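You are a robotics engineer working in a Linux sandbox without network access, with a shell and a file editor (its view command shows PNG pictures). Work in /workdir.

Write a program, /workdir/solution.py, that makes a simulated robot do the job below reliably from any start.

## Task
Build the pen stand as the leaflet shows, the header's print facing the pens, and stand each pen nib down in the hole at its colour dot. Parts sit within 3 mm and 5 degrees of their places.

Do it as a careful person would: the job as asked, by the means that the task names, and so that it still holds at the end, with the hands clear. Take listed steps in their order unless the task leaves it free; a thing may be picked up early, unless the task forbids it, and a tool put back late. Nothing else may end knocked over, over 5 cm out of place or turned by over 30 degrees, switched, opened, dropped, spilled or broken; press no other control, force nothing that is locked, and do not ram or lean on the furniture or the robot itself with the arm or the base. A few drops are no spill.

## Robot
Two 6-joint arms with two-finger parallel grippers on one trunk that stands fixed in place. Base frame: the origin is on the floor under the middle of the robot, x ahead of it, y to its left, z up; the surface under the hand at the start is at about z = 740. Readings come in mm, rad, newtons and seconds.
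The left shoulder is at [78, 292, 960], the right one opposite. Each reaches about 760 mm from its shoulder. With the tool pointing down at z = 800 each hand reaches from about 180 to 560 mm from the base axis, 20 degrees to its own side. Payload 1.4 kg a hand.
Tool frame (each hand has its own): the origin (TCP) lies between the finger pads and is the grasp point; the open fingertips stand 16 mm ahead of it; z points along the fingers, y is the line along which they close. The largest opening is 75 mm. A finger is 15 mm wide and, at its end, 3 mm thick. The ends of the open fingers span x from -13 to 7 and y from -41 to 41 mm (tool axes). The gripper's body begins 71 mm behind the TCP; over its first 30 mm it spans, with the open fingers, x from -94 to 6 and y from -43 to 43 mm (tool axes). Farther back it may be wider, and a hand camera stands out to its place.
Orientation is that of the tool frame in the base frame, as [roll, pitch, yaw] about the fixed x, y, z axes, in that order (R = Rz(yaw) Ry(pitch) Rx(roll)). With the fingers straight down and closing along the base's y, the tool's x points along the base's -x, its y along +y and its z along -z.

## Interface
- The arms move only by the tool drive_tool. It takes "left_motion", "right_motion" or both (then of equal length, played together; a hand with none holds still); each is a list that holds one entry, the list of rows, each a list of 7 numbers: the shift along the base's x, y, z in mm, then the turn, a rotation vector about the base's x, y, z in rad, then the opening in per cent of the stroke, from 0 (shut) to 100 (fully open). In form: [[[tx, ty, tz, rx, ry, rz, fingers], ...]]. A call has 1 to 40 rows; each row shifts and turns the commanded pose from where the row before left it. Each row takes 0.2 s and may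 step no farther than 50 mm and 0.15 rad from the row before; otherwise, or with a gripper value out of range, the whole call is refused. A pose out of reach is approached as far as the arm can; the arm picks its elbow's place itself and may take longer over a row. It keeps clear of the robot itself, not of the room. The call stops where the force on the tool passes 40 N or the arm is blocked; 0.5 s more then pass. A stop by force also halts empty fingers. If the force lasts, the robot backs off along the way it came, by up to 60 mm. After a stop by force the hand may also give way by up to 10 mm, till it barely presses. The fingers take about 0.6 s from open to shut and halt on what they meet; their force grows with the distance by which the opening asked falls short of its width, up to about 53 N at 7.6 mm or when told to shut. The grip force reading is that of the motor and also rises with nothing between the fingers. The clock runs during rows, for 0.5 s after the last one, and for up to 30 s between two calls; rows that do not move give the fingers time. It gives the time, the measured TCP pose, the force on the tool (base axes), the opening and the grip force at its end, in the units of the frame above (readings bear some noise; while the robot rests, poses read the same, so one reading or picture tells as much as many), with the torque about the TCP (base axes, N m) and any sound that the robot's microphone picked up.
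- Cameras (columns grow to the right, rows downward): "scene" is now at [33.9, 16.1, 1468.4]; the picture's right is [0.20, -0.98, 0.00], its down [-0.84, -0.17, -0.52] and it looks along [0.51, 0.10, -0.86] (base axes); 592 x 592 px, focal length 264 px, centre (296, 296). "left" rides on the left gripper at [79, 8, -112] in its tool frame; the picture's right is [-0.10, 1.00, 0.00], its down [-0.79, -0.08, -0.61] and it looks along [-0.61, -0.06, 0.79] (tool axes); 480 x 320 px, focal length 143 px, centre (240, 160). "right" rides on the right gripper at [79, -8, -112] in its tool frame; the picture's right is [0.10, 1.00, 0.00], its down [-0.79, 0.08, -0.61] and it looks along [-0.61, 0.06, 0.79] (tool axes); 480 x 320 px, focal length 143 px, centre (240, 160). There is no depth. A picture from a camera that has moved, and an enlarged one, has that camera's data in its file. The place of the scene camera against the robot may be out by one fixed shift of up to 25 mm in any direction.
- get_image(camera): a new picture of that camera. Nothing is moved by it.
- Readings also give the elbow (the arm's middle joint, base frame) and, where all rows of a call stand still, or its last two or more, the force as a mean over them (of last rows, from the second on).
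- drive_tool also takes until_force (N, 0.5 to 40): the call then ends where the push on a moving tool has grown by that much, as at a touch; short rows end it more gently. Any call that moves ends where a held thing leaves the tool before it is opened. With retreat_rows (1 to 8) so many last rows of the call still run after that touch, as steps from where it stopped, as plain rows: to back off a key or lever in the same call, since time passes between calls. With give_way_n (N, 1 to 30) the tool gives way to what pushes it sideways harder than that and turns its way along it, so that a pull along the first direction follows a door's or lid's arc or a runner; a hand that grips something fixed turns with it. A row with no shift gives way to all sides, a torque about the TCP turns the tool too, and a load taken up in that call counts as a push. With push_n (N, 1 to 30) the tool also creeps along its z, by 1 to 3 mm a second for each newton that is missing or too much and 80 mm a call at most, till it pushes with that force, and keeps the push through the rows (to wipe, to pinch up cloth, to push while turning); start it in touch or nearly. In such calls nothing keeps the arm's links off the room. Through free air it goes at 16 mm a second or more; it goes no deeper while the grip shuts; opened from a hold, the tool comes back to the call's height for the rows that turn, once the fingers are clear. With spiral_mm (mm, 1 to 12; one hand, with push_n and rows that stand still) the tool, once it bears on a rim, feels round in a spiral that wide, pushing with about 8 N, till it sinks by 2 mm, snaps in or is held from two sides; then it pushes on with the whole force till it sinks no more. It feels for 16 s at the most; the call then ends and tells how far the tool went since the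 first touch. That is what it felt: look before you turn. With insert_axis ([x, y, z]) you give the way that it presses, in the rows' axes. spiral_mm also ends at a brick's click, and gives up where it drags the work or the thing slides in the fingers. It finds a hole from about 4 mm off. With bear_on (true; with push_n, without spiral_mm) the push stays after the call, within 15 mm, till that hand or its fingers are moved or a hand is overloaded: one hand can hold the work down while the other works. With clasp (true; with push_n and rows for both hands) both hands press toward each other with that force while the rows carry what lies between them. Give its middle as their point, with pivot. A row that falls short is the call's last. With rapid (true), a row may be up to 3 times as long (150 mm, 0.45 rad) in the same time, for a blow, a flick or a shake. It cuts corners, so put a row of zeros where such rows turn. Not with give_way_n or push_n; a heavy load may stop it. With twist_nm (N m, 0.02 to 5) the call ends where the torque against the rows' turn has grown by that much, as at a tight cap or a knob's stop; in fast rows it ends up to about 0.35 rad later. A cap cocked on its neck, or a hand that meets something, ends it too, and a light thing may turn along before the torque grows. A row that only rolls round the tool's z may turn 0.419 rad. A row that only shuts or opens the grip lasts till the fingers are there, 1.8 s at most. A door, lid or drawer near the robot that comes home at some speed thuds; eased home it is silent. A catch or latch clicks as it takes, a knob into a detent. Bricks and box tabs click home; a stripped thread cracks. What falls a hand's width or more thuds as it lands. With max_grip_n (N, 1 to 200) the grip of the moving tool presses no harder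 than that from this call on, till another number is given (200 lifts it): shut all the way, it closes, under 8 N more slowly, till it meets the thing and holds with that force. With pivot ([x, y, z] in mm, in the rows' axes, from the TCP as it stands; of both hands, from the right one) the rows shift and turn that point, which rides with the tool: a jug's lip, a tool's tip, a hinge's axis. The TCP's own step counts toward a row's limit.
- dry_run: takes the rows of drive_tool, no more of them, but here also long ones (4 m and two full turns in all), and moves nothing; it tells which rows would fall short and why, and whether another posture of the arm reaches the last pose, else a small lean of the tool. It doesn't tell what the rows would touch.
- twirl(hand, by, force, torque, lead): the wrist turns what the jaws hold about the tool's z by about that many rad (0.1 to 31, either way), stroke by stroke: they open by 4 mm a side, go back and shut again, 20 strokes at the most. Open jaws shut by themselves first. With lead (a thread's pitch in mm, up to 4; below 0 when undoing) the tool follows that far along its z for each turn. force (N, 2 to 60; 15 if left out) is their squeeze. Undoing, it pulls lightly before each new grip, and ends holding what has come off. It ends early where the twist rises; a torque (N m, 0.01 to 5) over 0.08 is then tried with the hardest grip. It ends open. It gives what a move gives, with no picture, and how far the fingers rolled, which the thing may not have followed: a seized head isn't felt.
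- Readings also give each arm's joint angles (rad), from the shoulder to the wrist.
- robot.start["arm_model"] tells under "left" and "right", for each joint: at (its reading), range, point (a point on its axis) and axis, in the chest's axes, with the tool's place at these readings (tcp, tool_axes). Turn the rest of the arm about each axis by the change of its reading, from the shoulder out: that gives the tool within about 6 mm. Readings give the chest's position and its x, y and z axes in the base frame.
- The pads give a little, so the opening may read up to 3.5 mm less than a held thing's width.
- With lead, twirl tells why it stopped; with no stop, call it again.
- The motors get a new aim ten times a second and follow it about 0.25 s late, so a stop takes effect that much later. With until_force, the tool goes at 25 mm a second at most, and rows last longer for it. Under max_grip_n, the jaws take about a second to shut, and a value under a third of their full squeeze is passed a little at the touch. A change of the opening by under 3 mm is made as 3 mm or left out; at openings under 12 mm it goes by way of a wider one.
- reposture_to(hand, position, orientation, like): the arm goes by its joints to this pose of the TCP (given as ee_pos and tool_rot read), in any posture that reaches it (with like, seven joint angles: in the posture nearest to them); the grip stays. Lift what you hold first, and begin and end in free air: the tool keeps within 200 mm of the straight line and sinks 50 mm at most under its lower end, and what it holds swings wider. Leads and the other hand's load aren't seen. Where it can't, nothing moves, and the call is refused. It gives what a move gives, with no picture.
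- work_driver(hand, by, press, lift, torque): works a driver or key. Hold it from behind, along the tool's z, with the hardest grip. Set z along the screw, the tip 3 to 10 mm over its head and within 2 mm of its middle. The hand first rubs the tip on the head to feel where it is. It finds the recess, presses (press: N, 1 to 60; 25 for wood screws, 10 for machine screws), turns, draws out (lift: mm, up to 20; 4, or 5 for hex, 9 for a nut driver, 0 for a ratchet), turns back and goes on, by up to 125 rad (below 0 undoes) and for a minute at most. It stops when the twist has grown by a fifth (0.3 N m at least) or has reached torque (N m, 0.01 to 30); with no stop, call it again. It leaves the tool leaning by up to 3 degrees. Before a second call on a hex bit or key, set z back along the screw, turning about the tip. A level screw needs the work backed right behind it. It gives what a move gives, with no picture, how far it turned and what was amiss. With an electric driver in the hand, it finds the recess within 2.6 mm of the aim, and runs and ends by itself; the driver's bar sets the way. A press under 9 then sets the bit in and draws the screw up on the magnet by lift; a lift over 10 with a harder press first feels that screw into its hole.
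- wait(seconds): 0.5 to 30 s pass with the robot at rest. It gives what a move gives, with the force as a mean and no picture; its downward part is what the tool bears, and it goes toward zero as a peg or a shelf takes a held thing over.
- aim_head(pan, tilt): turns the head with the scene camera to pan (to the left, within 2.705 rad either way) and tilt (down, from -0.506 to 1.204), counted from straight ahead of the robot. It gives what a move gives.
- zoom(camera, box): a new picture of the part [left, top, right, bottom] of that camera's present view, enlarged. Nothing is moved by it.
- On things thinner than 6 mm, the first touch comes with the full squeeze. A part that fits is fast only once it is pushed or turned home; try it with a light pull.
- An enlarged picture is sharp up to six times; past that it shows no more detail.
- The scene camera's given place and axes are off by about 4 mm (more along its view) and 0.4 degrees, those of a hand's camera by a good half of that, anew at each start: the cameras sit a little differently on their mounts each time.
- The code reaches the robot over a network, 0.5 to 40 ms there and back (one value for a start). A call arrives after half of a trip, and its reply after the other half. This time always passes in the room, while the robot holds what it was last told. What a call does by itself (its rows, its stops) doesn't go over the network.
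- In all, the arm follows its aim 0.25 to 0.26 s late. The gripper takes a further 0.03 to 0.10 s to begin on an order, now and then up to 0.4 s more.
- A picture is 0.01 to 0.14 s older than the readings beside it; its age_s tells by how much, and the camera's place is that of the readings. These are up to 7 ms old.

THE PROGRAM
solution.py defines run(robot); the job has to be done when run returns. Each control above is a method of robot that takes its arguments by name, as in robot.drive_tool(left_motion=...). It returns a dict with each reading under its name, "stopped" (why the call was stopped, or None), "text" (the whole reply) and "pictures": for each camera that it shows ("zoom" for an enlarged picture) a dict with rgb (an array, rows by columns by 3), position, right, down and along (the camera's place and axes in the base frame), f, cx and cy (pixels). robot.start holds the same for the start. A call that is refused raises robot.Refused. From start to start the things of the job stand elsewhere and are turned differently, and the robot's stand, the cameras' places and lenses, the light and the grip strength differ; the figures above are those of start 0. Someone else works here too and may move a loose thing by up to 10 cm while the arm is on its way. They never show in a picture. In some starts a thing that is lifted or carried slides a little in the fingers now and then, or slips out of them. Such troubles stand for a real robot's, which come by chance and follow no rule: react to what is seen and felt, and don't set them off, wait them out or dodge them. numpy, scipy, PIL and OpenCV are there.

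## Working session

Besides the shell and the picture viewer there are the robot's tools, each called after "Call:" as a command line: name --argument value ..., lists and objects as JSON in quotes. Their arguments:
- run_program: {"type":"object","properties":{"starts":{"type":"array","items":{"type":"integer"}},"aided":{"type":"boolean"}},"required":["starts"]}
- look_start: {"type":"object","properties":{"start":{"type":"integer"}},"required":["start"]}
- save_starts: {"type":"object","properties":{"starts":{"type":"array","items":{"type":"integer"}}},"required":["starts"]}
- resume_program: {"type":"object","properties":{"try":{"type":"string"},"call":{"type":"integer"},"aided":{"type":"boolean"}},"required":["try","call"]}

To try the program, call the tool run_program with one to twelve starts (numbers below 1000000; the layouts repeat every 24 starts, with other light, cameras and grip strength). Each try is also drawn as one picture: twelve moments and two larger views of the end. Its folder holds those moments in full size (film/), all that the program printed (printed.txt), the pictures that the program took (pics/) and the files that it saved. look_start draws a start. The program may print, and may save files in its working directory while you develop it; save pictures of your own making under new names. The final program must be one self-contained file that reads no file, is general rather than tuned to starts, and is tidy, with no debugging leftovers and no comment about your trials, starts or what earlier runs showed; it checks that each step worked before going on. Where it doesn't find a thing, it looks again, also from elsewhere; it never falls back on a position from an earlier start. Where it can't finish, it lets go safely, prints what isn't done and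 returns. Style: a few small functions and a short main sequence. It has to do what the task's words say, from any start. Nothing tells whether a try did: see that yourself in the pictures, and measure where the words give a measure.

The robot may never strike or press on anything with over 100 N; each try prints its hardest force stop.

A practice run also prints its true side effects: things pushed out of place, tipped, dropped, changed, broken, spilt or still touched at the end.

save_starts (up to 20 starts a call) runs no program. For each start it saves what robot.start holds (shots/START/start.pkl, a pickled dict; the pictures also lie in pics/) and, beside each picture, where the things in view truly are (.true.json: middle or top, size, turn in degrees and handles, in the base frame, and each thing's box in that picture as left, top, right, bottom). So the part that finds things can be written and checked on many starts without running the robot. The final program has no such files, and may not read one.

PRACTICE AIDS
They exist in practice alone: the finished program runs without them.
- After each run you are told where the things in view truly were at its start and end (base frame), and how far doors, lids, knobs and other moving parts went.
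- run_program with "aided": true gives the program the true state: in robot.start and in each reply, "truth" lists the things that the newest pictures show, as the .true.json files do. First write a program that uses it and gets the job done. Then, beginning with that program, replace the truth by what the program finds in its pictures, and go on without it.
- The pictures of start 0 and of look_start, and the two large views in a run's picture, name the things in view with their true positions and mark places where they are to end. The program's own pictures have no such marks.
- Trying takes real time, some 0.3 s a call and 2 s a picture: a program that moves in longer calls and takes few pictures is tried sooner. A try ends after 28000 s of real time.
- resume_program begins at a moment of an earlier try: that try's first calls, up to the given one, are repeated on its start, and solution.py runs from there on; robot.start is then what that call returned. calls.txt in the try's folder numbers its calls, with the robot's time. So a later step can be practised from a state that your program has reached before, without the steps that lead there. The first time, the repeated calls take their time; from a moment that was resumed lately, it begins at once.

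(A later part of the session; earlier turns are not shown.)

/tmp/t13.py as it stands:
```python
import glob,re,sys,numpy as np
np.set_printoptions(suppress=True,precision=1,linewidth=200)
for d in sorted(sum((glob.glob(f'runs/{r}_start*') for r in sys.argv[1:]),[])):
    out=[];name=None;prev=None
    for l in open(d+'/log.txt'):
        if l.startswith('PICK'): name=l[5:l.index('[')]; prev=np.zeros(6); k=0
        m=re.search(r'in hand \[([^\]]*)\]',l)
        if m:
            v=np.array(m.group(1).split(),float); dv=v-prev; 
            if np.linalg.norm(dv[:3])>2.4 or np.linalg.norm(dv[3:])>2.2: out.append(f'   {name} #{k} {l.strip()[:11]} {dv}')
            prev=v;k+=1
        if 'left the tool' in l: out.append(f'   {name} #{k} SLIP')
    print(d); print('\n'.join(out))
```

Call:
run_program --starts '[48,49,50,51,52,53,54,55,56,57,58,59]'

```text
start 48: the program ran to its end; ended at 1104 s after 645 calls; force stops 0; side effects: none; picture: runs/026_start48/film.png
truly, at the start (base frame, mm): pen stand base middle [452.0, 101.0, 751.0], turned -83.0 degrees; side panel middle [326.0, 426.0, 809.0], turned -6.0 degrees; side panel middle [380.0, 418.0, 809.0], turned 174.0 degrees; header board middle [446.0, 420.0, 871.0], turned -96.0 degrees; step block middle [299.0, 158.0, 763.0], turned -114.0 degrees; three-hole plate middle [345.0, -119.0, 757.0], turned -96.0 degrees; two-hole plate middle [265.0, -111.0, 757.0], turned -96.0 degrees; stick pen middle [522.0, -119.0, 820.0], turned -113.0 degrees; stick pen middle [506.0, -158.0, 820.0], turned -113.0 degrees; stick pen middle [490.0, -196.0, 820.0], turned -113.0 degrees; stick pen middle [473.0, -235.0, 820.0], turned -113.0 degrees; stick pen middle [457.0, -274.0, 820.0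], turned -113.0 degrees; slotted block middle [386.0, 427.0, 753.0], turned -96.0 degrees; plate rest middle [305.0, -115.0, 747.0], turned -96.0 degrees; pen block middle [490.0, -195.0, 760.0], turned -113.0 degrees
truly, at the end (base frame, mm): pen stand base middle [476.0, 119.0, 751.0], turned -84.0 degrees; side panel middle [475.0, 38.0, 805.0], turned -84.0 degrees; side panel middle [459.0, 197.0, 805.0], turned -84.0 degrees; header board middle [532.0, 124.0, 867.0], turned -84.0 degrees; step block middle [494.0, 120.0, 779.0], turned -84.0 degrees; three-hole plate middle [438.0, 115.0, 815.0], turned -84.0 degrees; two-hole plate middle [494.0, 120.0, 857.0], turned -84.0 degrees; stick pen middle [490.0, 150.0, 858.0], turned -85.0 degrees; stick pen middle [443.0, 69.0, 818.0], turned -84.0 degrees; stick pen middle [434.0, 161.0, 818.0], turned -55.0 degrees; stick pen middle [497.0, 90.0, 858.0], turned -69.0 degrees; stick pen middle [439.0, 115.0, 818.0], turned -69.0 degrees; slotted block middle [386.0, 425.0, 753.0], turned -115.0 degrees
The pen stand is built and filled.

start 49: the program ran to its end; ended at 882 s after 558 calls; force stops 0; side effects: none; picture: runs/026_start49/film.png
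truly, at the start (base frame, mm): pen stand base middle [458.0, 37.0, 751.0], turned -44.0 degrees; side panel middle [362.0, 300.0, 809.0], turned -9.0 degrees; side panel middle [416.0, 290.0, 809.0], turned 171.0 degrees; header board middle [482.0, 289.0, 871.0], turned -99.0 degrees; step block middle [287.0, -64.0, 763.0], turned 101.0 degrees; three-hole plate middle [385.0, -282.0, 757.0], turned -91.0 degrees; two-hole plate middle [305.0, -280.0, 757.0], turned -91.0 degrees; stick pen middle [562.0, -133.0, 820.0], turned -105.0 degrees; stick pen middle [551.0, -173.0, 820.0], turned -105.0 degrees; stick pen middle [541.0, -214.0, 820.0], turned -105.0 degrees; stick pen middle [530.0, -255.0, 820.0], turned -105.0 degrees; stick pen middle [519.0, -295.0, 820.0], turned -105.0 degrees; plate rest middle [345.0, -281.0, 747.0], turned -91.0 degrees; pen block middle [541.0, -212.0, 760.0], turned -105.0 degrees; slotted block middle [422.0, 298.0, 753.0], turned -99.0 degrees
truly, at the end (base frame, mm): pen stand base middle [397.0, 36.0, 751.0], turned -85.0 degrees; side panel middle [395.0, -45.0, 805.0], turned -85.0 degrees; side panel middle [380.0, 114.0, 805.0], turned -85.0 degrees; header board middle [453.0, 41.0, 867.0], turned -84.0 degrees; step block middle [415.0, 37.0, 779.0], turned 95.0 degrees; three-hole plate middle [359.0, 32.0, 815.0], turned -84.0 degrees; two-hole plate middle [414.0, 37.0, 857.0], turned -85.0 degrees; stick pen middle [412.0, 67.0, 858.0], turned -70.0 degrees; stick pen middle [363.0, -14.0, 818.0], turned -70.0 degrees; stick pen middle [353.0, 78.0, 818.0], turned -55.0 degrees; stick pen middle [417.0, 7.0, 858.0], turned -70.0 degrees; stick pen middle [359.0, 31.0, 818.0], turned -55.0 degrees; plate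 rest middle [345.0, -281.0, 747.0], turned -91.0 degrees; slotted block middle [422.0, 298.0, 753.0], turned -99.0 degrees
The pen stand is built and filled.

start 50: the program ran to its end; ended at 1164 s after 701 calls; force stops 0; side effects: none; picture: runs/026_start50/film.png
truly, at the start (base frame, mm): pen stand base middle [412.0, -5.0, 751.0], turned -180.0 degrees; side panel middle [302.0, 327.0, 809.0], turned -3.0 degrees; side panel middle [357.0, 322.0, 809.0], turned 177.0 degrees; header board middle [423.0, 327.0, 871.0], turned -93.0 degrees; step block middle [344.0, 173.0, 763.0], turned -3.0 degrees; three-hole plate middle [389.0, -247.0, 757.0], turned -108.0 degrees; two-hole plate middle [313.0, -222.0, 757.0], turned -108.0 degrees; stick pen middle [504.0, -161.0, 820.0], turned -92.0 degrees; stick pen middle [502.0, -203.0, 820.0], turned -92.0 degrees; stick pen middle [500.0, -245.0, 820.0], turned -92.0 degrees; stick pen middle [498.0, -287.0, 820.0], turned -92.0 degrees; stick pen middle [497.0, -329.0, 820.0], turned -92.0 degrees; plate rest middle [351.0, -234.0, 747.0], turned -108.0 degrees; slotted block middle [362.0, 331.0, 753.0], turned -93.0 degrees; pen block middle [500.0, -243.0, 760.0], turned -92.0 degrees; leaflet middle [709.0, 86.0, 873.0], turned -73.0 degrees
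truly, at the end (base frame, mm): pen stand base middle [402.0, 32.0, 751.0], turned -84.0 degrees; side panel middle [402.0, -48.0, 805.0], turned -83.0 degrees; side panel middle [384.0, 111.0, 805.0], turned -83.0 degrees; header board middle [457.0, 39.0, 867.0], turned -84.0 degrees; step block middle [420.0, 35.0, 779.0], turned -84.0 degrees; three-hole plate middle [365.0, 28.0, 815.0], turned -84.0 degrees; two-hole plate middle [419.0, 35.0, 857.0], turned -83.0 degrees; stick pen middle [416.0, 64.0, 858.0], turned -53.0 degrees; stick pen middle [370.0, -18.0, 818.0], turned -53.0 degrees; stick pen middle [359.0, 73.0, 818.0], turned -53.0 degrees; stick pen middle [424.0, 5.0, 858.0], turned -53.0 degrees; stick pen middle [364.0, 28.0, 818.0], turned -39.0 degrees; slotted block middle [362.0, 330.0, 753.0], turned -94.0 degrees; plate rest middle [351.0, -234.0, 747.0], turned -108.0 degrees
Taking stock, as the right hand stopped: stopped in row 16 (right hand): the held thing left the tool; the commanded pose is now the measured one.
Taking stock, as the left hand stopped: stopped in row 6 (left hand): the held thing left the tool; the commanded pose is now the measured one.
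The pen stand is built and filled.

start 51: the program ran to its end; ended at 975 s after 600 calls; force stops 0; side effects: none; picture: runs/026_start51/film.png
truly, at the start (base frame, mm): pen stand base middle [496.0, 68.0, 751.0], turned 180.0 degrees; side panel middle [301.0, 269.0, 809.0], turned 9.0 degrees; side panel middle [356.0, 275.0, 809.0], turned -171.0 degrees; header board middle [419.0, 294.0, 871.0], turned -81.0 degrees; step block middle [335.0, -100.0, 763.0], turned -179.0 degrees; three-hole plate middle [392.0, -257.0, 757.0], turned -79.0 degrees; two-hole plate middle [314.0, -272.0, 757.0], turned -79.0 degrees; stick pen middle [553.0, -204.0, 820.0], turned -103.0 degrees; stick pen middle [544.0, -245.0, 820.0], turned -103.0 degrees; stick pen middle [534.0, -286.0, 820.0], turned -103.0 degrees; stick pen middle [524.0, -327.0, 820.0], turned -103.0 degrees; stick pen middle [514.0, -368.0, 820.0], turned -103.0 degrees; slotted block middle [360.0, 285.0, 753.0], turned -81.0 degrees; plate rest middle [353.0, -264.0, 747.0], turned -79.0 degrees; pen block middle [534.0, -284.0, 760.0], turned -103.0 degrees
truly, at the end (base frame, mm): pen stand base middle [447.0, 39.0, 751.0], turned -83.0 degrees; side panel middle [447.0, -41.0, 805.0], turned -83.0 degrees; side panel middle [428.0, 118.0, 805.0], turned -83.0 degrees; header board middle [502.0, 46.0, 867.0], turned -83.0 degrees; step block middle [464.0, 41.0, 779.0], turned 97.0 degrees; three-hole plate middle [408.0, 35.0, 815.0], turned -83.0 degrees; two-hole plate middle [464.0, 41.0, 857.0], turned -83.0 degrees; stick pen middle [460.0, 71.0, 858.0], turned -69.0 degrees; stick pen middle [415.0, -10.0, 818.0], turned -69.0 degrees; stick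 pen middle [404.0, 80.0, 818.0], turned -54.0 degrees; stick pen middle [468.0, 12.0, 858.0], turned -54.0 degrees; stick pen middle [408.0, 35.0, 818.0], turned -54.0 degrees; slotted block middle [363.0, 284.0, 753.0], turned -62.0 degrees; plate rest middle [353.0, -264.0, 747.0], turned -79.0 degrees
The pen stand is built and filled.

start 52: the program ran to its end; ended at 1015 s after 625 calls; force stops 0; side effects: none; picture: runs/026_start52/film.png
truly, at the start (base frame, mm): pen stand base middle [504.0, -13.0, 751.0], turned 77.0 degrees; side panel middle [406.0, 282.0, 809.0], turned 20.0 degrees; side panel middle [459.0, 298.0, 809.0], turned -160.0 degrees; header board middle [518.0, 329.0, 871.0], turned -70.0 degrees; step block middle [334.0, 91.0, 763.0], turned 94.0 degrees; three-hole plate middle [400.0, -233.0, 757.0], turned -88.0 degrees; two-hole plate middle [320.0, -236.0, 757.0], turned -88.0 degrees; stick pen middle [490.0, -204.0, 820.0], turned -92.0 degrees; stick pen middle [489.0, -246.0, 820.0], turned -92.0 degrees; stick pen middle [488.0, -288.0, 820.0], turned -92.0 degrees; stick pen middle [486.0, -330.0, 820.0], turned -92.0 degrees; stick pen middle [485.0, -372.0, 820.0], turned -92.0 degrees; plate rest middle [360.0, -234.0, 747.0], turned -88.0 degrees; pen block middle [487.0, -286.0, 760.0], turned -92.0 degrees; slotted block middle [461.0, 308.0, 753.0], turned -70.0 degrees
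truly, at the end (base frame, mm): pen stand base middle [445.0, 88.0, 751.0], turned -84.0 degrees; side panel middle [444.0, 7.0, 805.0], turned -84.0 degrees; side panel middle [427.0, 166.0, 805.0], turned -84.0 degrees; header board middle [500.0, 94.0, 867.0], turned -84.0 degrees; step block middle [463.0, 90.0, 779.0], turned 96.0 degrees; three-hole plate middle [407.0, 84.0, 815.0], turned -84.0 degrees; two-hole plate middle [463.0, 90.0, 857.0], turned -84.0 degrees; stick pen middle [460.0, 120.0, 858.0], turned -54.0 degrees; stick pen middle [411.0, 39.0, 818.0], turned -54.0 degrees; stick pen middle [402.0, 129.0, 818.0], turned -39.0 degrees; stick pen middle [465.0, 60.0, 858.0], turned -39.0 degrees; stick pen middle [407.0, 84.0, 818.0], turned -24.0 degrees; plate rest middle [360.0, -234.0, 747.0], turned -88.0 degrees; slotted block middle [461.0, 309.0, 753.0], turned -70.0 degrees; pen block middle [486.0, -287.0, 760.0], turned -92.0 degrees
Taking stock, as the step block is not where it was.
The pen stand is built and filled.

start 53: the program ran to its end; ended at 1013 s after 618 calls; force stops 0; side effects: none; picture: runs/026_start53/film.png
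truly, at the start (base frame, mm): pen stand base middle [487.0, -47.0, 751.0], turned -70.0 degrees; side panel middle [424.0, 179.0, 809.0], turned 33.0 degrees; side panel middle [472.0, 207.0, 809.0], turned -147.0 degrees; header board middle [522.0, 251.0, 871.0], turned -57.0 degrees; step block middle [303.0, -5.0, 763.0], turned 140.0 degrees; three-hole plate middle [397.0, -358.0, 757.0], turned -87.0 degrees; two-hole plate middle [318.0, -363.0, 757.0], turned -87.0 degrees; stick pen middle [569.0, -309.0, 820.0], turned -104.0 degrees; stick pen middle [559.0, -349.0, 820.0], turned -104.0 degrees; stick pen middle [548.0, -390.0, 820.0], turned -104.0 degrees; stick pen middle [538.0, -431.0, 820.0], turned -104.0 degrees; stick pen middle [528.0, -472.0, 820.0], turned -104.0 degrees; plate rest middle [357.0, -361.0, 747.0], turned -87.0 degrees; pen block middle [549.0, -388.0, 760.0], turned -104.0 degrees; slotted block middle [471.0, 218.0, 753.0], turned -57.0 degrees; leaflet middle [730.0, -174.0, 873.0], turned -89.0 degrees
truly, at the end (base frame, mm): pen stand base middle [322.0, -43.0, 751.0], turned -84.0 degrees; side panel middle [321.0, -123.0, 805.0], turned -84.0 degrees; side panel middle [305.0, 36.0, 805.0], turned -84.0 degrees; header board middle [378.0, -37.0, 867.0], turned -84.0 degrees; step block middle [340.0, -42.0, 779.0], turned 96.0 degrees; three-hole plate middle [285.0, -46.0, 815.0], turned -84.0 degrees; two-hole plate middle [340.0, -41.0, 857.0], turned -84.0 degrees; stick pen middle [337.0, -12.0, 858.0], turned -55.0 degrees; stick pen middle [289.0, -93.0, 818.0], turned -55.0 degrees; stick pen middle [280.0, 0.0, 818.0], turned -39.0 degrees; stick pen middle [344.0, -71.0, 858.0], turned -53.0 degrees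; stick pen middle [285.0, -47.0, 818.0], turned -24.0 degrees; plate rest middle [358.0, -361.0, 747.0], turned -87.0 degrees; long ruler middle [458.0, 737.0, 867.0], turned -96.0 degrees; geometry set middle [410.0, 822.0, 855.0], turned 84.0 degrees
The pen stand is built and filled.

start 54: the program ran to its end; ended at 1292 s after 738 calls; force stops 0; side effects: none; picture: runs/026_start54/film.png
truly, at the start (base frame, mm): pen stand base middle [290.0, 201.0, 751.0], turned 1.0 degrees; side panel middle [268.0, 411.0, 809.0], turned 5.0 degrees; side panel middle [323.0, 413.0, 809.0], turned -175.0 degrees; header board middle [387.0, 427.0, 871.0], turned -85.0 degrees; step block middle [376.0, 44.0, 763.0], turned 70.0 degrees; three-hole plate middle [356.0, -139.0, 757.0], turned -88.0 degrees; two-hole plate middle [276.0, -142.0, 757.0], turned -88.0 degrees; stick pen middle [476.0, -85.0, 820.0], turned -89.0 degrees; stick pen middle [477.0, -127.0, 820.0], turned -89.0 degrees; stick pen middle [477.0, -169.0, 820.0], turned -89.0 degrees; stick pen middle [478.0, -211.0, 820.0], turned -89.0 degrees; stick pen middle [479.0, -253.0, 820.0], turned -89.0 degrees; slotted block middle [327.0, 423.0, 753.0], turned -85.0 degrees; plate rest middle [316.0, -141.0, 747.0], turned -88.0 degrees; pen block middle [477.0, -167.0, 760.0], turned -89.0 degrees; leaflet middle [659.0, 15.0, 873.0], turned -98.0 degrees
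truly, at the end (base frame, mm): pen stand base middle [394.0, 160.0, 751.0], turned -76.0 degrees; side panel middle [405.0, 80.0, 805.0], turned -76.0 degrees; side panel middle [365.0, 235.0, 805.0], turned -76.0 degrees; header board middle [449.0, 174.0, 867.0], turned -76.0 degrees; step block middle [412.0, 165.0, 779.0], turned 104.0 degrees; three-hole plate middle [357.0, 151.0, 815.0], turned -76.0 degrees; two-hole plate middle [411.0, 165.0, 857.0], turned -76.0 degrees; stick pen middle [404.0, 194.0, 858.0], turned -61.0 degrees; stick pen middle [369.0, 107.0, 818.0], turned -61.0 degrees; stick pen middle [345.0, 196.0, 818.0], turned -46.0 degrees; stick pen middle [418.0, 135.0, 858.0], turned -46.0 degrees; stick pen middle [356.0, 151.0, 818.0], turned -30.0 degrees; slotted block middle [328.0, 423.0, 753.0], turned -104.0 degrees
Taking stock, as the base is not where it was.
The pen stand is built and filled.

start 55: the program ran to its end; ended at 1049 s after 656 calls; force stops 0; side effects: none; picture: runs/026_start55/film.png
truly, at the start (base frame, mm): pen stand base middle [462.0, 41.0, 751.0], turned 82.0 degrees; side panel middle [455.0, 262.0, 809.0], turned 8.0 degrees; side panel middle [510.0, 267.0, 809.0], turned -172.0 degrees; header board middle [574.0, 285.0, 871.0], turned -82.0 degrees; step block middle [304.0, -26.0, 763.0], turned -73.0 degrees; three-hole plate middle [415.0, -290.0, 757.0], turned -76.0 degrees; two-hole plate middle [337.0, -309.0, 757.0], turned -76.0 degrees; stick pen middle [528.0, -174.0, 820.0], turned -94.0 degrees; stick pen middle [525.0, -216.0, 820.0], turned -94.0 degrees; stick pen middle [522.0, -258.0, 820.0], turned -94.0 degrees; stick pen middle [520.0, -300.0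, 820.0], turned -94.0 degrees; stick pen middle [517.0, -342.0, 820.0], turned -94.0 degrees; plate rest middle [376.0, -300.0, 747.0], turned -76.0 degrees; slotted block middle [514.0, 277.0, 753.0], turned -82.0 degrees; pen block middle [522.0, -256.0, 760.0], turned -94.0 degrees
truly, at the end (base frame, mm): pen stand base middle [415.0, 9.0, 751.0], turned -85.0 degrees; side panel middle [413.0, -72.0, 805.0], turned -85.0 degrees; side panel middle [399.0, 88.0, 805.0], turned -85.0 degrees; header board middle [471.0, 14.0, 867.0], turned -85.0 degrees; step block middle [433.0, 11.0, 779.0], turned -85.0 degrees; three-hole plate middle [377.0, 5.0, 815.0], turned -85.0 degrees; two-hole plate middle [432.0, 11.0, 857.0], turned -85.0 degrees; stick pen middle [430.0, 40.0, 858.0], turned -54.0 degrees; stick pen middle [380.0, -41.0, 818.0], turned -55.0 degrees; stick pen middle [372.0, 50.0, 818.0], turned -55.0 degrees; stick pen middle [436.0, -19.0, 858.0], turned -55.0 degrees; stick pen middle [376.0, 4.0, 818.0], turned -40.0 degrees; plate rest middle [376.0, -300.0, 747.0], turned -76.0 degrees
The pen stand is built and filled.

start 56: the program ran to its end; ended at 1071 s after 659 calls; force stops 0; side effects: none; picture: runs/026_start56/film.png
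truly, at the start (base frame, mm): pen stand base middle [508.0, 53.0, 751.0], turned 70.0 degrees; side panel middle [421.0, 319.0, 809.0], turned -12.0 degrees; side panel middle [475.0, 306.0, 809.0], turned 168.0 degrees; header board middle [541.0, 301.0, 871.0], turned -102.0 degrees; step block middle [301.0, 231.0, 763.0], turned 69.0 degrees; three-hole plate middle [402.0, -247.0, 757.0], turned -117.0 degrees; two-hole plate middle [331.0, -211.0, 757.0], turned -117.0 degrees; stick pen middle [580.0, -150.0, 820.0], turned -103.0 degrees; stick pen middle [571.0, -191.0, 820.0], turned -103.0 degrees; stick pen middle [561.0, -232.0, 820.0], turned -103.0 degrees; stick pen middle [552.0, -273.0, 820.0], turned -103.0 degrees; stick pen middle [542.0, -314.0, 820.0], turned -103.0 degrees; plate rest middle [367.0, -229.0, 747.0], turned -117.0 degrees; slotted block middle [482.0, 314.0, 753.0], turned -102.0 degrees; pen block middle [562.0, -231.0, 760.0], turned -103.0 degrees
truly, at the end (base frame, mm): pen stand base middle [406.0, 64.0, 751.0], turned -85.0 degrees; side panel middle [405.0, -16.0, 805.0], turned -85.0 degrees; side panel middle [390.0, 143.0, 805.0], turned -85.0 degrees; header board middle [462.0, 70.0, 867.0], turned -85.0 degrees; step block middle [424.0, 66.0, 779.0], turned 95.0 degrees; three-hole plate middle [369.0, 61.0, 815.0], turned -85.0 degrees; two-hole plate middle [424.0, 66.0, 857.0], turned -85.0 degrees; stick pen middle [421.0, 97.0, 858.0], turned -70.0 degrees; stick pen middle [373.0, 15.0, 818.0], turned -71.0 degrees; stick pen middle [364.0, 107.0, 818.0], turned -55.0 degrees; stick pen middle [426.0, 36.0, 858.0], turned -55.0 degrees; stick pen middle [369.0, 61.0, 818.0], turned -55.0 degrees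; plate rest middle [367.0, -229.0, 747.0], turned -117.0 degrees; slotted block middle [481.0, 312.0, 753.0], turned -103.0 degrees
Taking stock, as the base is not where it was.
Taking stock, as the pen does not go in.
The pen stand is built and filled.

start 57: the program ran to its end; ended at 752 s after 438 calls; force stops 0; side effects: none; picture: runs/026_start57/film.png
truly, at the start (base frame, mm): pen stand base middle [506.0, 41.0, 751.0], turned -116.0 degrees; side panel middle [402.0, 345.0, 809.0], turned 10.0 degrees; side panel middle [457.0, 352.0, 809.0], turned -170.0 degrees; header board middle [520.0, 373.0, 871.0], turned -80.0 degrees; step block middle [315.0, 142.0, 763.0], turned -12.0 degrees; three-hole plate middle [399.0, -250.0, 757.0], turned -97.0 degrees; two-hole plate middle [320.0, -240.0, 757.0], turned -97.0 degrees; stick pen middle [521.0, -138.0, 820.0], turned -100.0 degrees; stick pen middle [514.0, -180.0, 820.0], turned -100.0 degrees; stick pen middle [507.0, -221.0, 820.0], turned -100.0 degrees; stick pen middle [500.0, -263.0, 820.0], turned -100.0 degrees; stick pen middle [493.0, -304.0, 820.0], turned -100.0 degrees; plate rest middle [360.0, -245.0, 747.0], turned -97.0 degrees; slotted block middle [460.0, 362.0, 753.0], turned -80.0 degrees; pen block middle [507.0, -219.0, 760.0], turned -100.0 degrees
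truly, at the end (base frame, mm): pen stand base middle [470.0, 110.0, 751.0], turned -84.0 degrees; side panel middle [469.0, 30.0, 805.0], turned -84.0 degrees; side panel middle [453.0, 189.0, 805.0], turned -84.0 degrees; header board middle [526.0, 116.0, 867.0], turned -84.0 degrees; step block middle [488.0, 112.0, 779.0], turned -84.0 degrees; three-hole plate middle [432.0, 106.0, 815.0], turned -84.0 degrees; two-hole plate middle [369.0, -224.0, 757.0], turned -98.0 degrees; stick pen middle [521.0, -138.0, 820.0], turned -100.0 degrees; stick pen middle [514.0, -180.0, 820.0], turned -100.0 degrees; stick pen middle [507.0, -221.0, 820.0], turned -100.0 degrees; stick pen middle [500.0, -263.0, 820.0], turned -100.0 degrees; stick pen middle [493.0, -304.0, 820.0], turned -100.0 degrees; slotted block middle [462.0, 361.0, 753.0], turned -61.0 degrees; plate rest middle [359.0, -245.0, 747.0], turned -97.0 degrees
Taking stock, as the right hand stopped: stopped in row 7 (right hand): the held thing left the tool; the commanded pose is now the measured one.
Taking stock, as the right hand stopped: stopped in row 7 (right hand): the held thing left the tool; the commanded pose is now the measured one.
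Taking stock, as the plate rest is not to be seen.
Taking stock, as the plate rest is not to be seen.
Taking stock, as the plate rest is not to be seen.
Taking stock, as the plate rest is not to be seen.
Taking stock, as the plate rest is not to be seen.
Taking stock, as the plate rest is not to be seen.
Not done: back plate, pen, pen, pen, pen, pen

start 58: the program ran to its end; ended at 996 s after 614 calls; force stops 0; side effects: none; picture: runs/026_start58/film.png
truly, at the start (base frame, mm): pen stand base middle [418.0, -4.0, 751.0], turned -158.0 degrees; side panel middle [289.0, 284.0, 809.0], turned -16.0 degrees; side panel middle [341.0, 267.0, 809.0], turned 164.0 degrees; header board middle [406.0, 257.0, 871.0], turned -106.0 degrees; step block middle [239.0, -42.0, 763.0], turned 113.0 degrees; three-hole plate middle [354.0, -290.0, 757.0], turned -99.0 degrees; two-hole plate middle [275.0, -277.0, 757.0], turned -99.0 degrees; stick pen middle [457.0, -267.0, 820.0], turned -74.0 degrees; stick pen middle [469.0, -308.0, 820.0], turned -74.0 degrees; stick pen middle [480.0, -348.0, 820.0], turned -74.0 degrees; stick pen middle [492.0, -389.0, 820.0], turned -74.0 degrees; stick pen middle [503.0, -429.0, 820.0], turned -74.0 degrees; slotted block middle [348.0, 274.0, 753.0], turned -106.0 degrees; plate rest middle [315.0, -284.0, 747.0], turned -99.0 degrees; pen block middle [480.0, -347.0, 760.0], turned -74.0 degrees
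truly, at the end (base frame, mm): pen stand base middle [421.0, -10.0, 751.0], turned -84.0 degrees; side panel middle [420.0, -90.0, 805.0], turned -84.0 degrees; side panel middle [403.0, 69.0, 805.0], turned -84.0 degrees; header board middle [477.0, -3.0, 867.0], turned -84.0 degrees; step block middle [439.0, -8.0, 779.0], turned 96.0 degrees; three-hole plate middle [382.0, -14.0, 815.0], turned -84.0 degrees; two-hole plate middle [438.0, -7.0, 857.0], turned -84.0 degrees; stick pen middle [434.0, 23.0, 858.0], turned -24.0 degrees; stick pen middle [386.0, -60.0, 818.0], turned -39.0 degrees; stick pen middle [378.0, 32.0, 818.0], turned -24.0 degrees; stick pen middle [440.0, -37.0, 858.0], turned -25.0 degrees; stick pen middle [382.0, -14.0, 818.0], turned -9.0 degrees; plate rest middle [315.0, -284.0, 747.0], turned -99.0 degrees; slotted block middle [348.0, 272.0, 753.0], turned -107.0 degrees; short ruler middle [303.0, 803.0, 842.0], turned 84.0 degrees; long ruler middle [408.0, 787.0, 867.0], turned -96.0 degrees
The pen stand is built and filled.

start 59: the program ran to its end; ended at 1013 s after 584 calls; force stops 0; side effects: none; picture: runs/026_start59/film.png
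truly, at the start (base frame, mm): pen stand base middle [366.0, 75.0, 751.0], turned -21.0 degrees; side panel middle [278.0, 358.0, 809.0], turned 1.0 degrees; side panel middle [333.0, 357.0, 809.0], turned -179.0 degrees; header board middle [399.0, 368.0, 871.0], turned -89.0 degrees; step block middle [530.0, 47.0, 763.0], turned -94.0 degrees; three-hole plate middle [341.0, -184.0, 757.0], turned -95.0 degrees; two-hole plate middle [261.0, -177.0, 757.0], turned -95.0 degrees; stick pen middle [469.0, -120.0, 820.0], turned -78.0 degrees; stick pen middle [477.0, -161.0, 820.0], turned -78.0 degrees; stick pen middle [486.0, -202.0, 820.0], turned -78.0 degrees; stick pen middle [494.0, -243.0, 820.0], turned -78.0 degrees; stick pen middle [503.0, -284.0, 820.0], turned -78.0 degrees; slotted block middle [338.0, 366.0, 753.0], turned -89.0 degrees; plate rest middle [301.0, -181.0, 747.0], turned -95.0 degrees; pen block middle [485.0, -200.0, 760.0], turned -78.0 degrees; leaflet middle [698.0, 177.0, 873.0], turned -84.0 degrees
truly, at the end (base frame, mm): pen stand base middle [396.0, 96.0, 751.0], turned -76.0 degrees; side panel middle [407.0, 16.0, 805.0], turned -76.0 degrees; side panel middle [368.0, 171.0, 805.0], turned -76.0 degrees; header board middle [450.0, 110.0, 867.0], turned -75.0 degrees; step block middle [414.0, 100.0, 779.0], turned -76.0 degrees; three-hole plate middle [359.0, 87.0, 815.0], turned -76.0 degrees; two-hole plate middle [414.0, 101.0, 857.0], turned -76.0 degrees; stick pen middle [406.0, 130.0, 858.0], turned -62.0 degrees; stick pen middle [371.0, 41.0, 818.0], turned -45.0 degrees; stick pen middle [348.0, 131.0, 818.0], turned -31.0 degrees; stick pen middle [421.0, 72.0, 858.0], turned -16.0 degrees; stick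 pen middle [360.0, 86.0, 818.0], turned -31.0 degrees; slotted block middle [338.0, 365.0, 753.0], turned -89.0 degrees; plate rest middle [301.0, -181.0, 747.0], turned -95.0 degrees
The pen stand is built and filled.
```

```bash
cd /workdir; cp -r src /tmp/src_v6; python3 /tmp/t13.py 026; for s in 50 57; do echo == $s; grep -n -E "PICK|TROUBLE|FALLEN|SEATED|find|review" runs/026_start$s/log.txt | sed -n '12,60p' | cut -c1-200; done
```

```text
runs/026_start48
   right side panel left 0.25  #1 part off 34 [ 0.8  0.1 -0.  -0.6 -4.  -0.1]
   left side panel left 0.17  #1 part off 34 [ 1.4 -0.1  3.4 -0.   1.  -0.2]
   header right 0.18  #2 part off 29 [ 0.3 -0.1 -2.4  0.5  0.2  0. ]
   pen right 0.25  #0 in hand [-0 [-0.8  0.1 -2.3  0.2  0.6 -0.2]
   pen right 0.25  #1 part off 98 [ 0.   0.2  3.9 -0.  -0.5  0. ]
runs/026_start49
   right side panel left 0.25  #1 part off 34 [ 0.4  0.  -2.8 -0.2 -0.4  0. ]
   pen right 0.25  #1 part off 98 [-0.9  0.3  3.3 -0.1  0.4  0.1]
   pen right 0.25  #1 part off 98 [ 0.9 -0.   2.3 -0.1 -1.8  0.1]
   pen right 0.25  #1 part off 98 [-1.3 -0.   2.1  0.   0.8 -0. ]
   pen right 0.25  #0 in hand [ 1 [ 1.4 -0.4 -2.3  0.   0.  -0. ]
   pen right 0.25  #1 part off 98 [-0.3  0.1  3.  -0.1 -0.4  0. ]
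runs/026_start50
   header right 0.25  #1 part off 29 [-2.2  0.  -1.2  0.2  0.1  0. ]
   front plate right 0.25  #0 in hand [ 1 [ 1.6  0.1  3.3 -0.  -3.6  0.2]
   front plate right 0.25  #2 SLIP
   front plate left 0.25  #1 SLIP
   pen right 0.25  #1 part off 98 [-1.   0.2  2.6  0.1  0.5 -0.1]
   pen right 0.25  #0 in hand [-0 [-0.1  0.4 -2.6  0.1 -0.5 -0. ]
runs/026_start51
   pen right 0.25  #0 in hand [ 0 [ 0.8 -0.2 -2.3 -0.3 -0.   0.1]
   pen right 0.25  #1 part off 98 [-0.9  0.1  3.  -0.2  0.1  0.1]
runs/026_start52
   pen right 0.25  #1 part off 98 [-0.9  0.   2.3  0.   0.6 -0.1]
   pen right 0.25  #1 part off 98 [ 0.7 -0.   3.1 -0.1 -1.4  0.2]
   pen right 0.25  #0 in hand [ 0 [ 0.9 -0.7 -2.5 -0.2  0.   0.1]
   pen right 0.25  #1 part off 98 [ 0.2  0.1  3.  -0.  -0.6  0. ]
runs/026_start53
   front plate right 0.25  #1 part off 28 [-0.2  0.1  2.8  0.   1.6  0.1]
runs/026_start54
   step block left 0.25  #1 part off 12 [ 0.9  0.2  3.4 -0.1 -2.2  0. ]
   header right 0.23  #1 part off 29 [-5.9  0.1 -1.6 -0.2  1.4  0.1]
   back plate left 0.25  #0 in hand [-2 [-2.4 -0.5 -0.7 -0.3 -0.4 -0.3]
   pen right 0.25  #1 part off 98 [-1.6  0.1  3.1 -0.1  1.6  0.1]
   pen right 0.25  #0 in hand [ 1 [ 1.7  0.1 -3.7 -0.1 -0.8  0.1]
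   pen right 0.25  #1 part off 98 [-0.5 -0.   3.3 -0.1  0.1  0. ]
runs/026_start55
   pen right 0.25  #1 part off 98 [-1.9  0.2  3.9  0.   0.9 -0. ]
   pen right 0.25  #1 part off 98 [-1.4 -0.   3.2 -0.   0.4  0. ]
   pen right 0.25  #1 part off 98 [-1.7  0.1  2.6 -0.   0.7  0. ]
runs/026_start56
   header right 0.15  #2 part off 29 [-2.7 -0.1 -2.   0.2 -0.3  0.1]
   pen right 0.25  #0 in hand [-0 [-0.2  0.5 -3.   0.2  1.2 -0.2]
   pen right 0.25  #1 part off 98 [ 1.4 -0.2  2.1 -0.2 -1.7  0.1]
   pen right 0.25  #8 part off 0  [-2.4 -0.1  0.8  0.  -0.3 -0. ]
   pen right 0.25  #9 part off 79 [ 2.5  0.1 -1.  -0.   0.3 -0. ]
   pen right 0.25  #12 part off 0  [-2.4 -0.1  0.9  0.  -0.4 -0. ]
   pen right 0.25  #13 part off 98 [ 5.2  0.3 -3.7  0.1  0.8  0.1]
runs/026_start57
   left side panel left 0.25  #1 part off 34 [ 0.1 -0.   3.4 -0.2 -3.5 -0.1]
   back plate right 0.08  #0 SLIP
   back plate right 0.08  #1 SLIP
runs/026_start58
   pen right 0.25  #1 part off 98 [-1.5 -0.2  3.6 -0.2 -0.1  0.1]
runs/026_start59
   header right 0.15  #2 part off 29 [-4.5 -0.1 -0.3  0.3 -0.2 -0. ]
   pen right 0.25  #0 in hand [ 0 [ 0.2  0.2 -3.1  0.   1.5 -0. ]
   pen right 0.25  #1 part off 98 [ 0.7 -0.2  3.  -0.2 -1.2  0.2]
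   pen right 0.25  #1 part off 98 [-0.1  0.1  2.7  0.  -0.5 -0. ]
== 50
14:find step block scene [[134.4, 0.9], [134.4, 0.9], [134.4, 0.9]] [341.77 176.1  740.01  -0.06   0.03  -2.45]
48:PICK right side panel left 0.25 [   0.     23.71   86.59 -117.56  117.56   18.62] (np.int64(55), np.int64(55))
80:SEATED right side panel [ 0.38  0.15  0.25 -0.02 -0.    0.03]
82:PICK left side panel left 0.25 [   0.     28.    116.    127.28 -127.28   -0.  ] (np.int64(55), np.int64(55))
112:SEATED left side panel [-0.21 -0.32 -0.25  0.06  0.06  0.23]
114:PICK step block left 0.25 [-40.   0.  32.   0. 180.   0.] (np.int64(52), np.int64(92))
146:SEATED step block [-0.27  0.03  0.   -0.06 -0.01  0.05]
148:PICK header right 0.25 [  60.      0.    222.   -147.45    0.    103.24] (np.int64(53), np.int64(53))
192:SEATED header [-0.16  0.08  0.25  0.07 -0.03 -0.21]
194:PICK front plate right 0.25 [  -9.13    0.     12.96 -179.83    0.      7.85] (np.int64(96), np.int64(96))
210:TROUBLE the right hand stopped: stopped in row 16 (right hand): the held thing left the tool; the commanded pose is now the measured one call 257
214:   review right side panel 0.94
215:   review left side panel 0.91
216:   review step block 0.96
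217:   review header 0.82
220:   review back plate 0.99
222:   review pen 0.78
223:   review pen 0.76
224:   review pen 0.77
225:   review pen 0.72
226:   review pen 0.73
227:find front plate scene [[103.53, 0.78], [101.03, 0.76], [100.98, 0.76], [65.47, 0.58]] [ 283.48  -59.86  741.49    0.36   -1.39 -100.35]
228:find front plate scene [[121.75, 0.88], [121.73, 0.88], [121.73, 0.88]] [283.46 -59.99 740.71   0.32   0.27  79.8 ]
232:FALLEN front plate [283.86 -60.1  739.83  -0.01   0.05  79.8 ] [283.86 -60.1  742.83]
235:PICK front plate left 0.25 [-10.   0.  13. 180.  -0.   0.] (np.int64(96), np.int64(96))
249:TROUBLE the left hand stopped: stopped in row 6 (left hand): the held thing left the tool; the commanded pose is now the measured one call 288
252:   review right side panel 0.9
253:   review left side panel 0.8
254:   review step block 0.92
255:   review header 0.82
258:   review back plate 0.99
260:   review pen 0.78
261:   review pen 0.75
262:   review pen 0.77
263:   review pen 0.71
264:   review pen 0.73
265:find front plate scene [[57.99, 0.6], [24.47, 0.5], [19.18, 0.41], [-2.23, 0.0]] [308.54 -18.66 740.99  -1.61  -1.58  98.5 ]
266:find front plate scene [[101.52, 0.78], [101.52, 0.78], [97.93, 0.78]] [308.73 -18.61 740.4    0.11   0.13  98.53]
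270:FALLEN front plate [309.04 -18.54 739.62  -0.15  -0.17  98.53] [309.03 -18.54 742.62]
273:PICK front plate right 0.24 [-82.17   0.    15.31 179.32  -0.    15.69] (np.int64(96), np.int64(96))
313:SEATED front plate [-1.51 -1.36  0.09  0.12  0.03 -0.06]
314:PICK front plate right 0.25 [  -8.91    0.     15.45 -179.83    0.      7.85] (np.int64(96), np.int64(96))
350:SEATED front plate [ 0.37 -0.27  0.03  0.17  0.03 -0.16]
352:PICK back plate right 0.25 [  80.25    0.     13.83   -0.   -150.     -0.  ] (np.int64(96), np.int64(56))
396:SEATED back plate [-0.4  -0.28 -0.28 -0.18  0.06  0.04]
405:PICK pen right 0.25 [  0.     0.   132.   132.41  76.45 -48.19] (np.int64(35), np.int64(61))
432:SEATED pen [-0.16 -0.03 -0.07  0.48  0.48 -0.  ]
434:PICK pen right 0.25 [  0.     0.   132.   139.3   80.43 -37.33] (np.int64(35), np.int64(61))
467:SEATED pen [-0.37 -0.05 -0.21 -0.38  0.3   0.  ]
== 57
14:find step block scene [[123.7, 0.83], [123.7, 0.83], [123.7, 0.83]] [324.98 147.78 740.01   0.02  -0.11 -11.68]
108:PICK right side panel left 0.25 [   0.     23.71   86.59 -117.56  117.56   18.62] (np.int64(55), np.int64(55))
138:SEATED right side panel [ 0.39  0.16 -0.01 -0.06  0.    0.1 ]
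140:PICK left side panel left 0.25 [   0.     28.    110.    127.28 -127.28   -0.  ] (np.int64(55), np.int64(55))
170:SEATED left side panel [ 0.23  0.08 -0.4  -0.03  0.07  0.16]
172:PICK step block left 0.25 [  0.   0.  32.   0. 160.   0.] (np.int64(92), np.int64(92))
203:SEATED step block [ 0.1   0.13 -0.07 -0.21 -0.06 -0.08]
223:PICK header left 0.21 [-62.     0.   135.   173.87  -0.    46.59] (np.int64(53), np.int64(53))
254:SEATED header [ 0.24 -0.2  -0.   -2.75 -0.08 -0.08]
267:PICK front plate right 0.25 [  14.23   -0.     12.06 -175.73    0.     38.96] (np.int64(96), np.int64(96))
301:SEATED front plate [ 0.43 -0.53  0.11 -0.03  0.15  0.04]
303:PICK back plate right 0.08 [  84.28    0.     14.75   -0.   -160.     -0.  ] (np.int64(96), np.int64(56))
311:TROUBLE the right hand stopped: stopped in row 7 (right hand): the held thing left the tool; the commanded pose is now the measured one call 321
314:   review right side panel 0.93
315:   review left side panel 0.86
316:   review step block 0.95
317:   review header 0.83
318:   review front plate 0.98
322:   review pen 0.78
323:   review pen 0.84
324:   review pen 0.75
325:   review pen 0.76
326:   review pen 0.77
327:find back plate scene [[103.15, 0.77], [99.33, 0.76], [99.27, 0.76], [0.0, 0.0]] [ 331.08 -235.7   753.81    1.99   -1.89  -96.25]
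328:find back plate scene [[132.11, 0.84], [124.47, 0.82], [124.47, 0.82]] [ 331.87 -235.72  752.64   -0.48    0.24   83.46]
332:FALLEN back plate [ 331.31 -235.46  753.9    -0.17   -0.19   83.66] [ 331.3  -235.46  756.9 ]
335:PICK back plate right 0.08 [-76.03   0.    12.58 169.14  -0.    61.56] (np.int64(96), np.int64(56))
347:TROUBLE the right hand stopped: stopped in row 7 (right hand): the held thing left the tool; the commanded pose is now the measured one call 348
350:   review right side panel 0.88
351:   review left side panel 0.86
352:   review step block 0.95
353:   review header 0.83
354:   review front plate 0.98
357:find plate rest scene [[43.93, 0.35], [43.72, 0.35], [43.0, 0.35], [15.11, 0.27]] [ 369.52 -237.95  739.99   -0.01    0.02  -96.65]
358:find plate rest scene [[17.89, 0.34], [17.89, 0.34], [16.66, 0.34]] [ 369.39 -237.69  739.84   -0.1     0.12  -96.66]
360:find plate rest left [[61.94, 0.38], [61.93, 0.38], [-19.82, 0.25], [-21.68, 0.36]] [ 369.26 -241.46  740.     -0.09    0.13   84.05]
361:find plate rest left [[38.36, 0.33], [38.36, 0.33], [38.36, 0.33]] [ 367.08 -240.92  740.01   -0.46   -0.1   -96.58]
364:find plate rest right [[56.43, 0.38], [55.49, 0.38], [-14.75, 0.31], [-21.98, 0.27]] [ 369.17 -229.96  739.99    0.03   -0.01   83.74]
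365:find plate rest right [[54.85, 0.38], [50.76, 0.36], [50.76, 0.36]] [ 371.52 -232.51  739.96    0.12    0.13  -96.27]
366:TROUBLE the plate rest is not to be seen call 364
369:   review right side panel 0.92
370:   review left side panel 0.86
371:   review step block 0.95
372:   review header 0.83
373:   review front plate 0.98
375:find plate rest scene [[44.15, 0.48], [42.61, 0.35], [42.59, 0.35], [10.9, 0.25]] [ 374.83 -238.59  739.97   -0.01   -0.03   83.45]
376:find plate rest scene [[38.77, 0.39], [37.49, 0.38], [37.49, 0.38]] [ 369.43 -237.71  739.8    -0.05    0.1   -96.65]
378:find plate rest left [[60.58, 0.37], [58.34, 0.36], [-14.83, 0.28], [-18.73, 0.38]] [ 373.26 -240.87  740.     -0.09    0.1    83.91]
379:find plate rest left [[46.88, 0.35], [46.87, 0.35], [46.87, 0.35]] [ 371.62 -240.2   739.99   -0.31   -0.16  -96.67]
```

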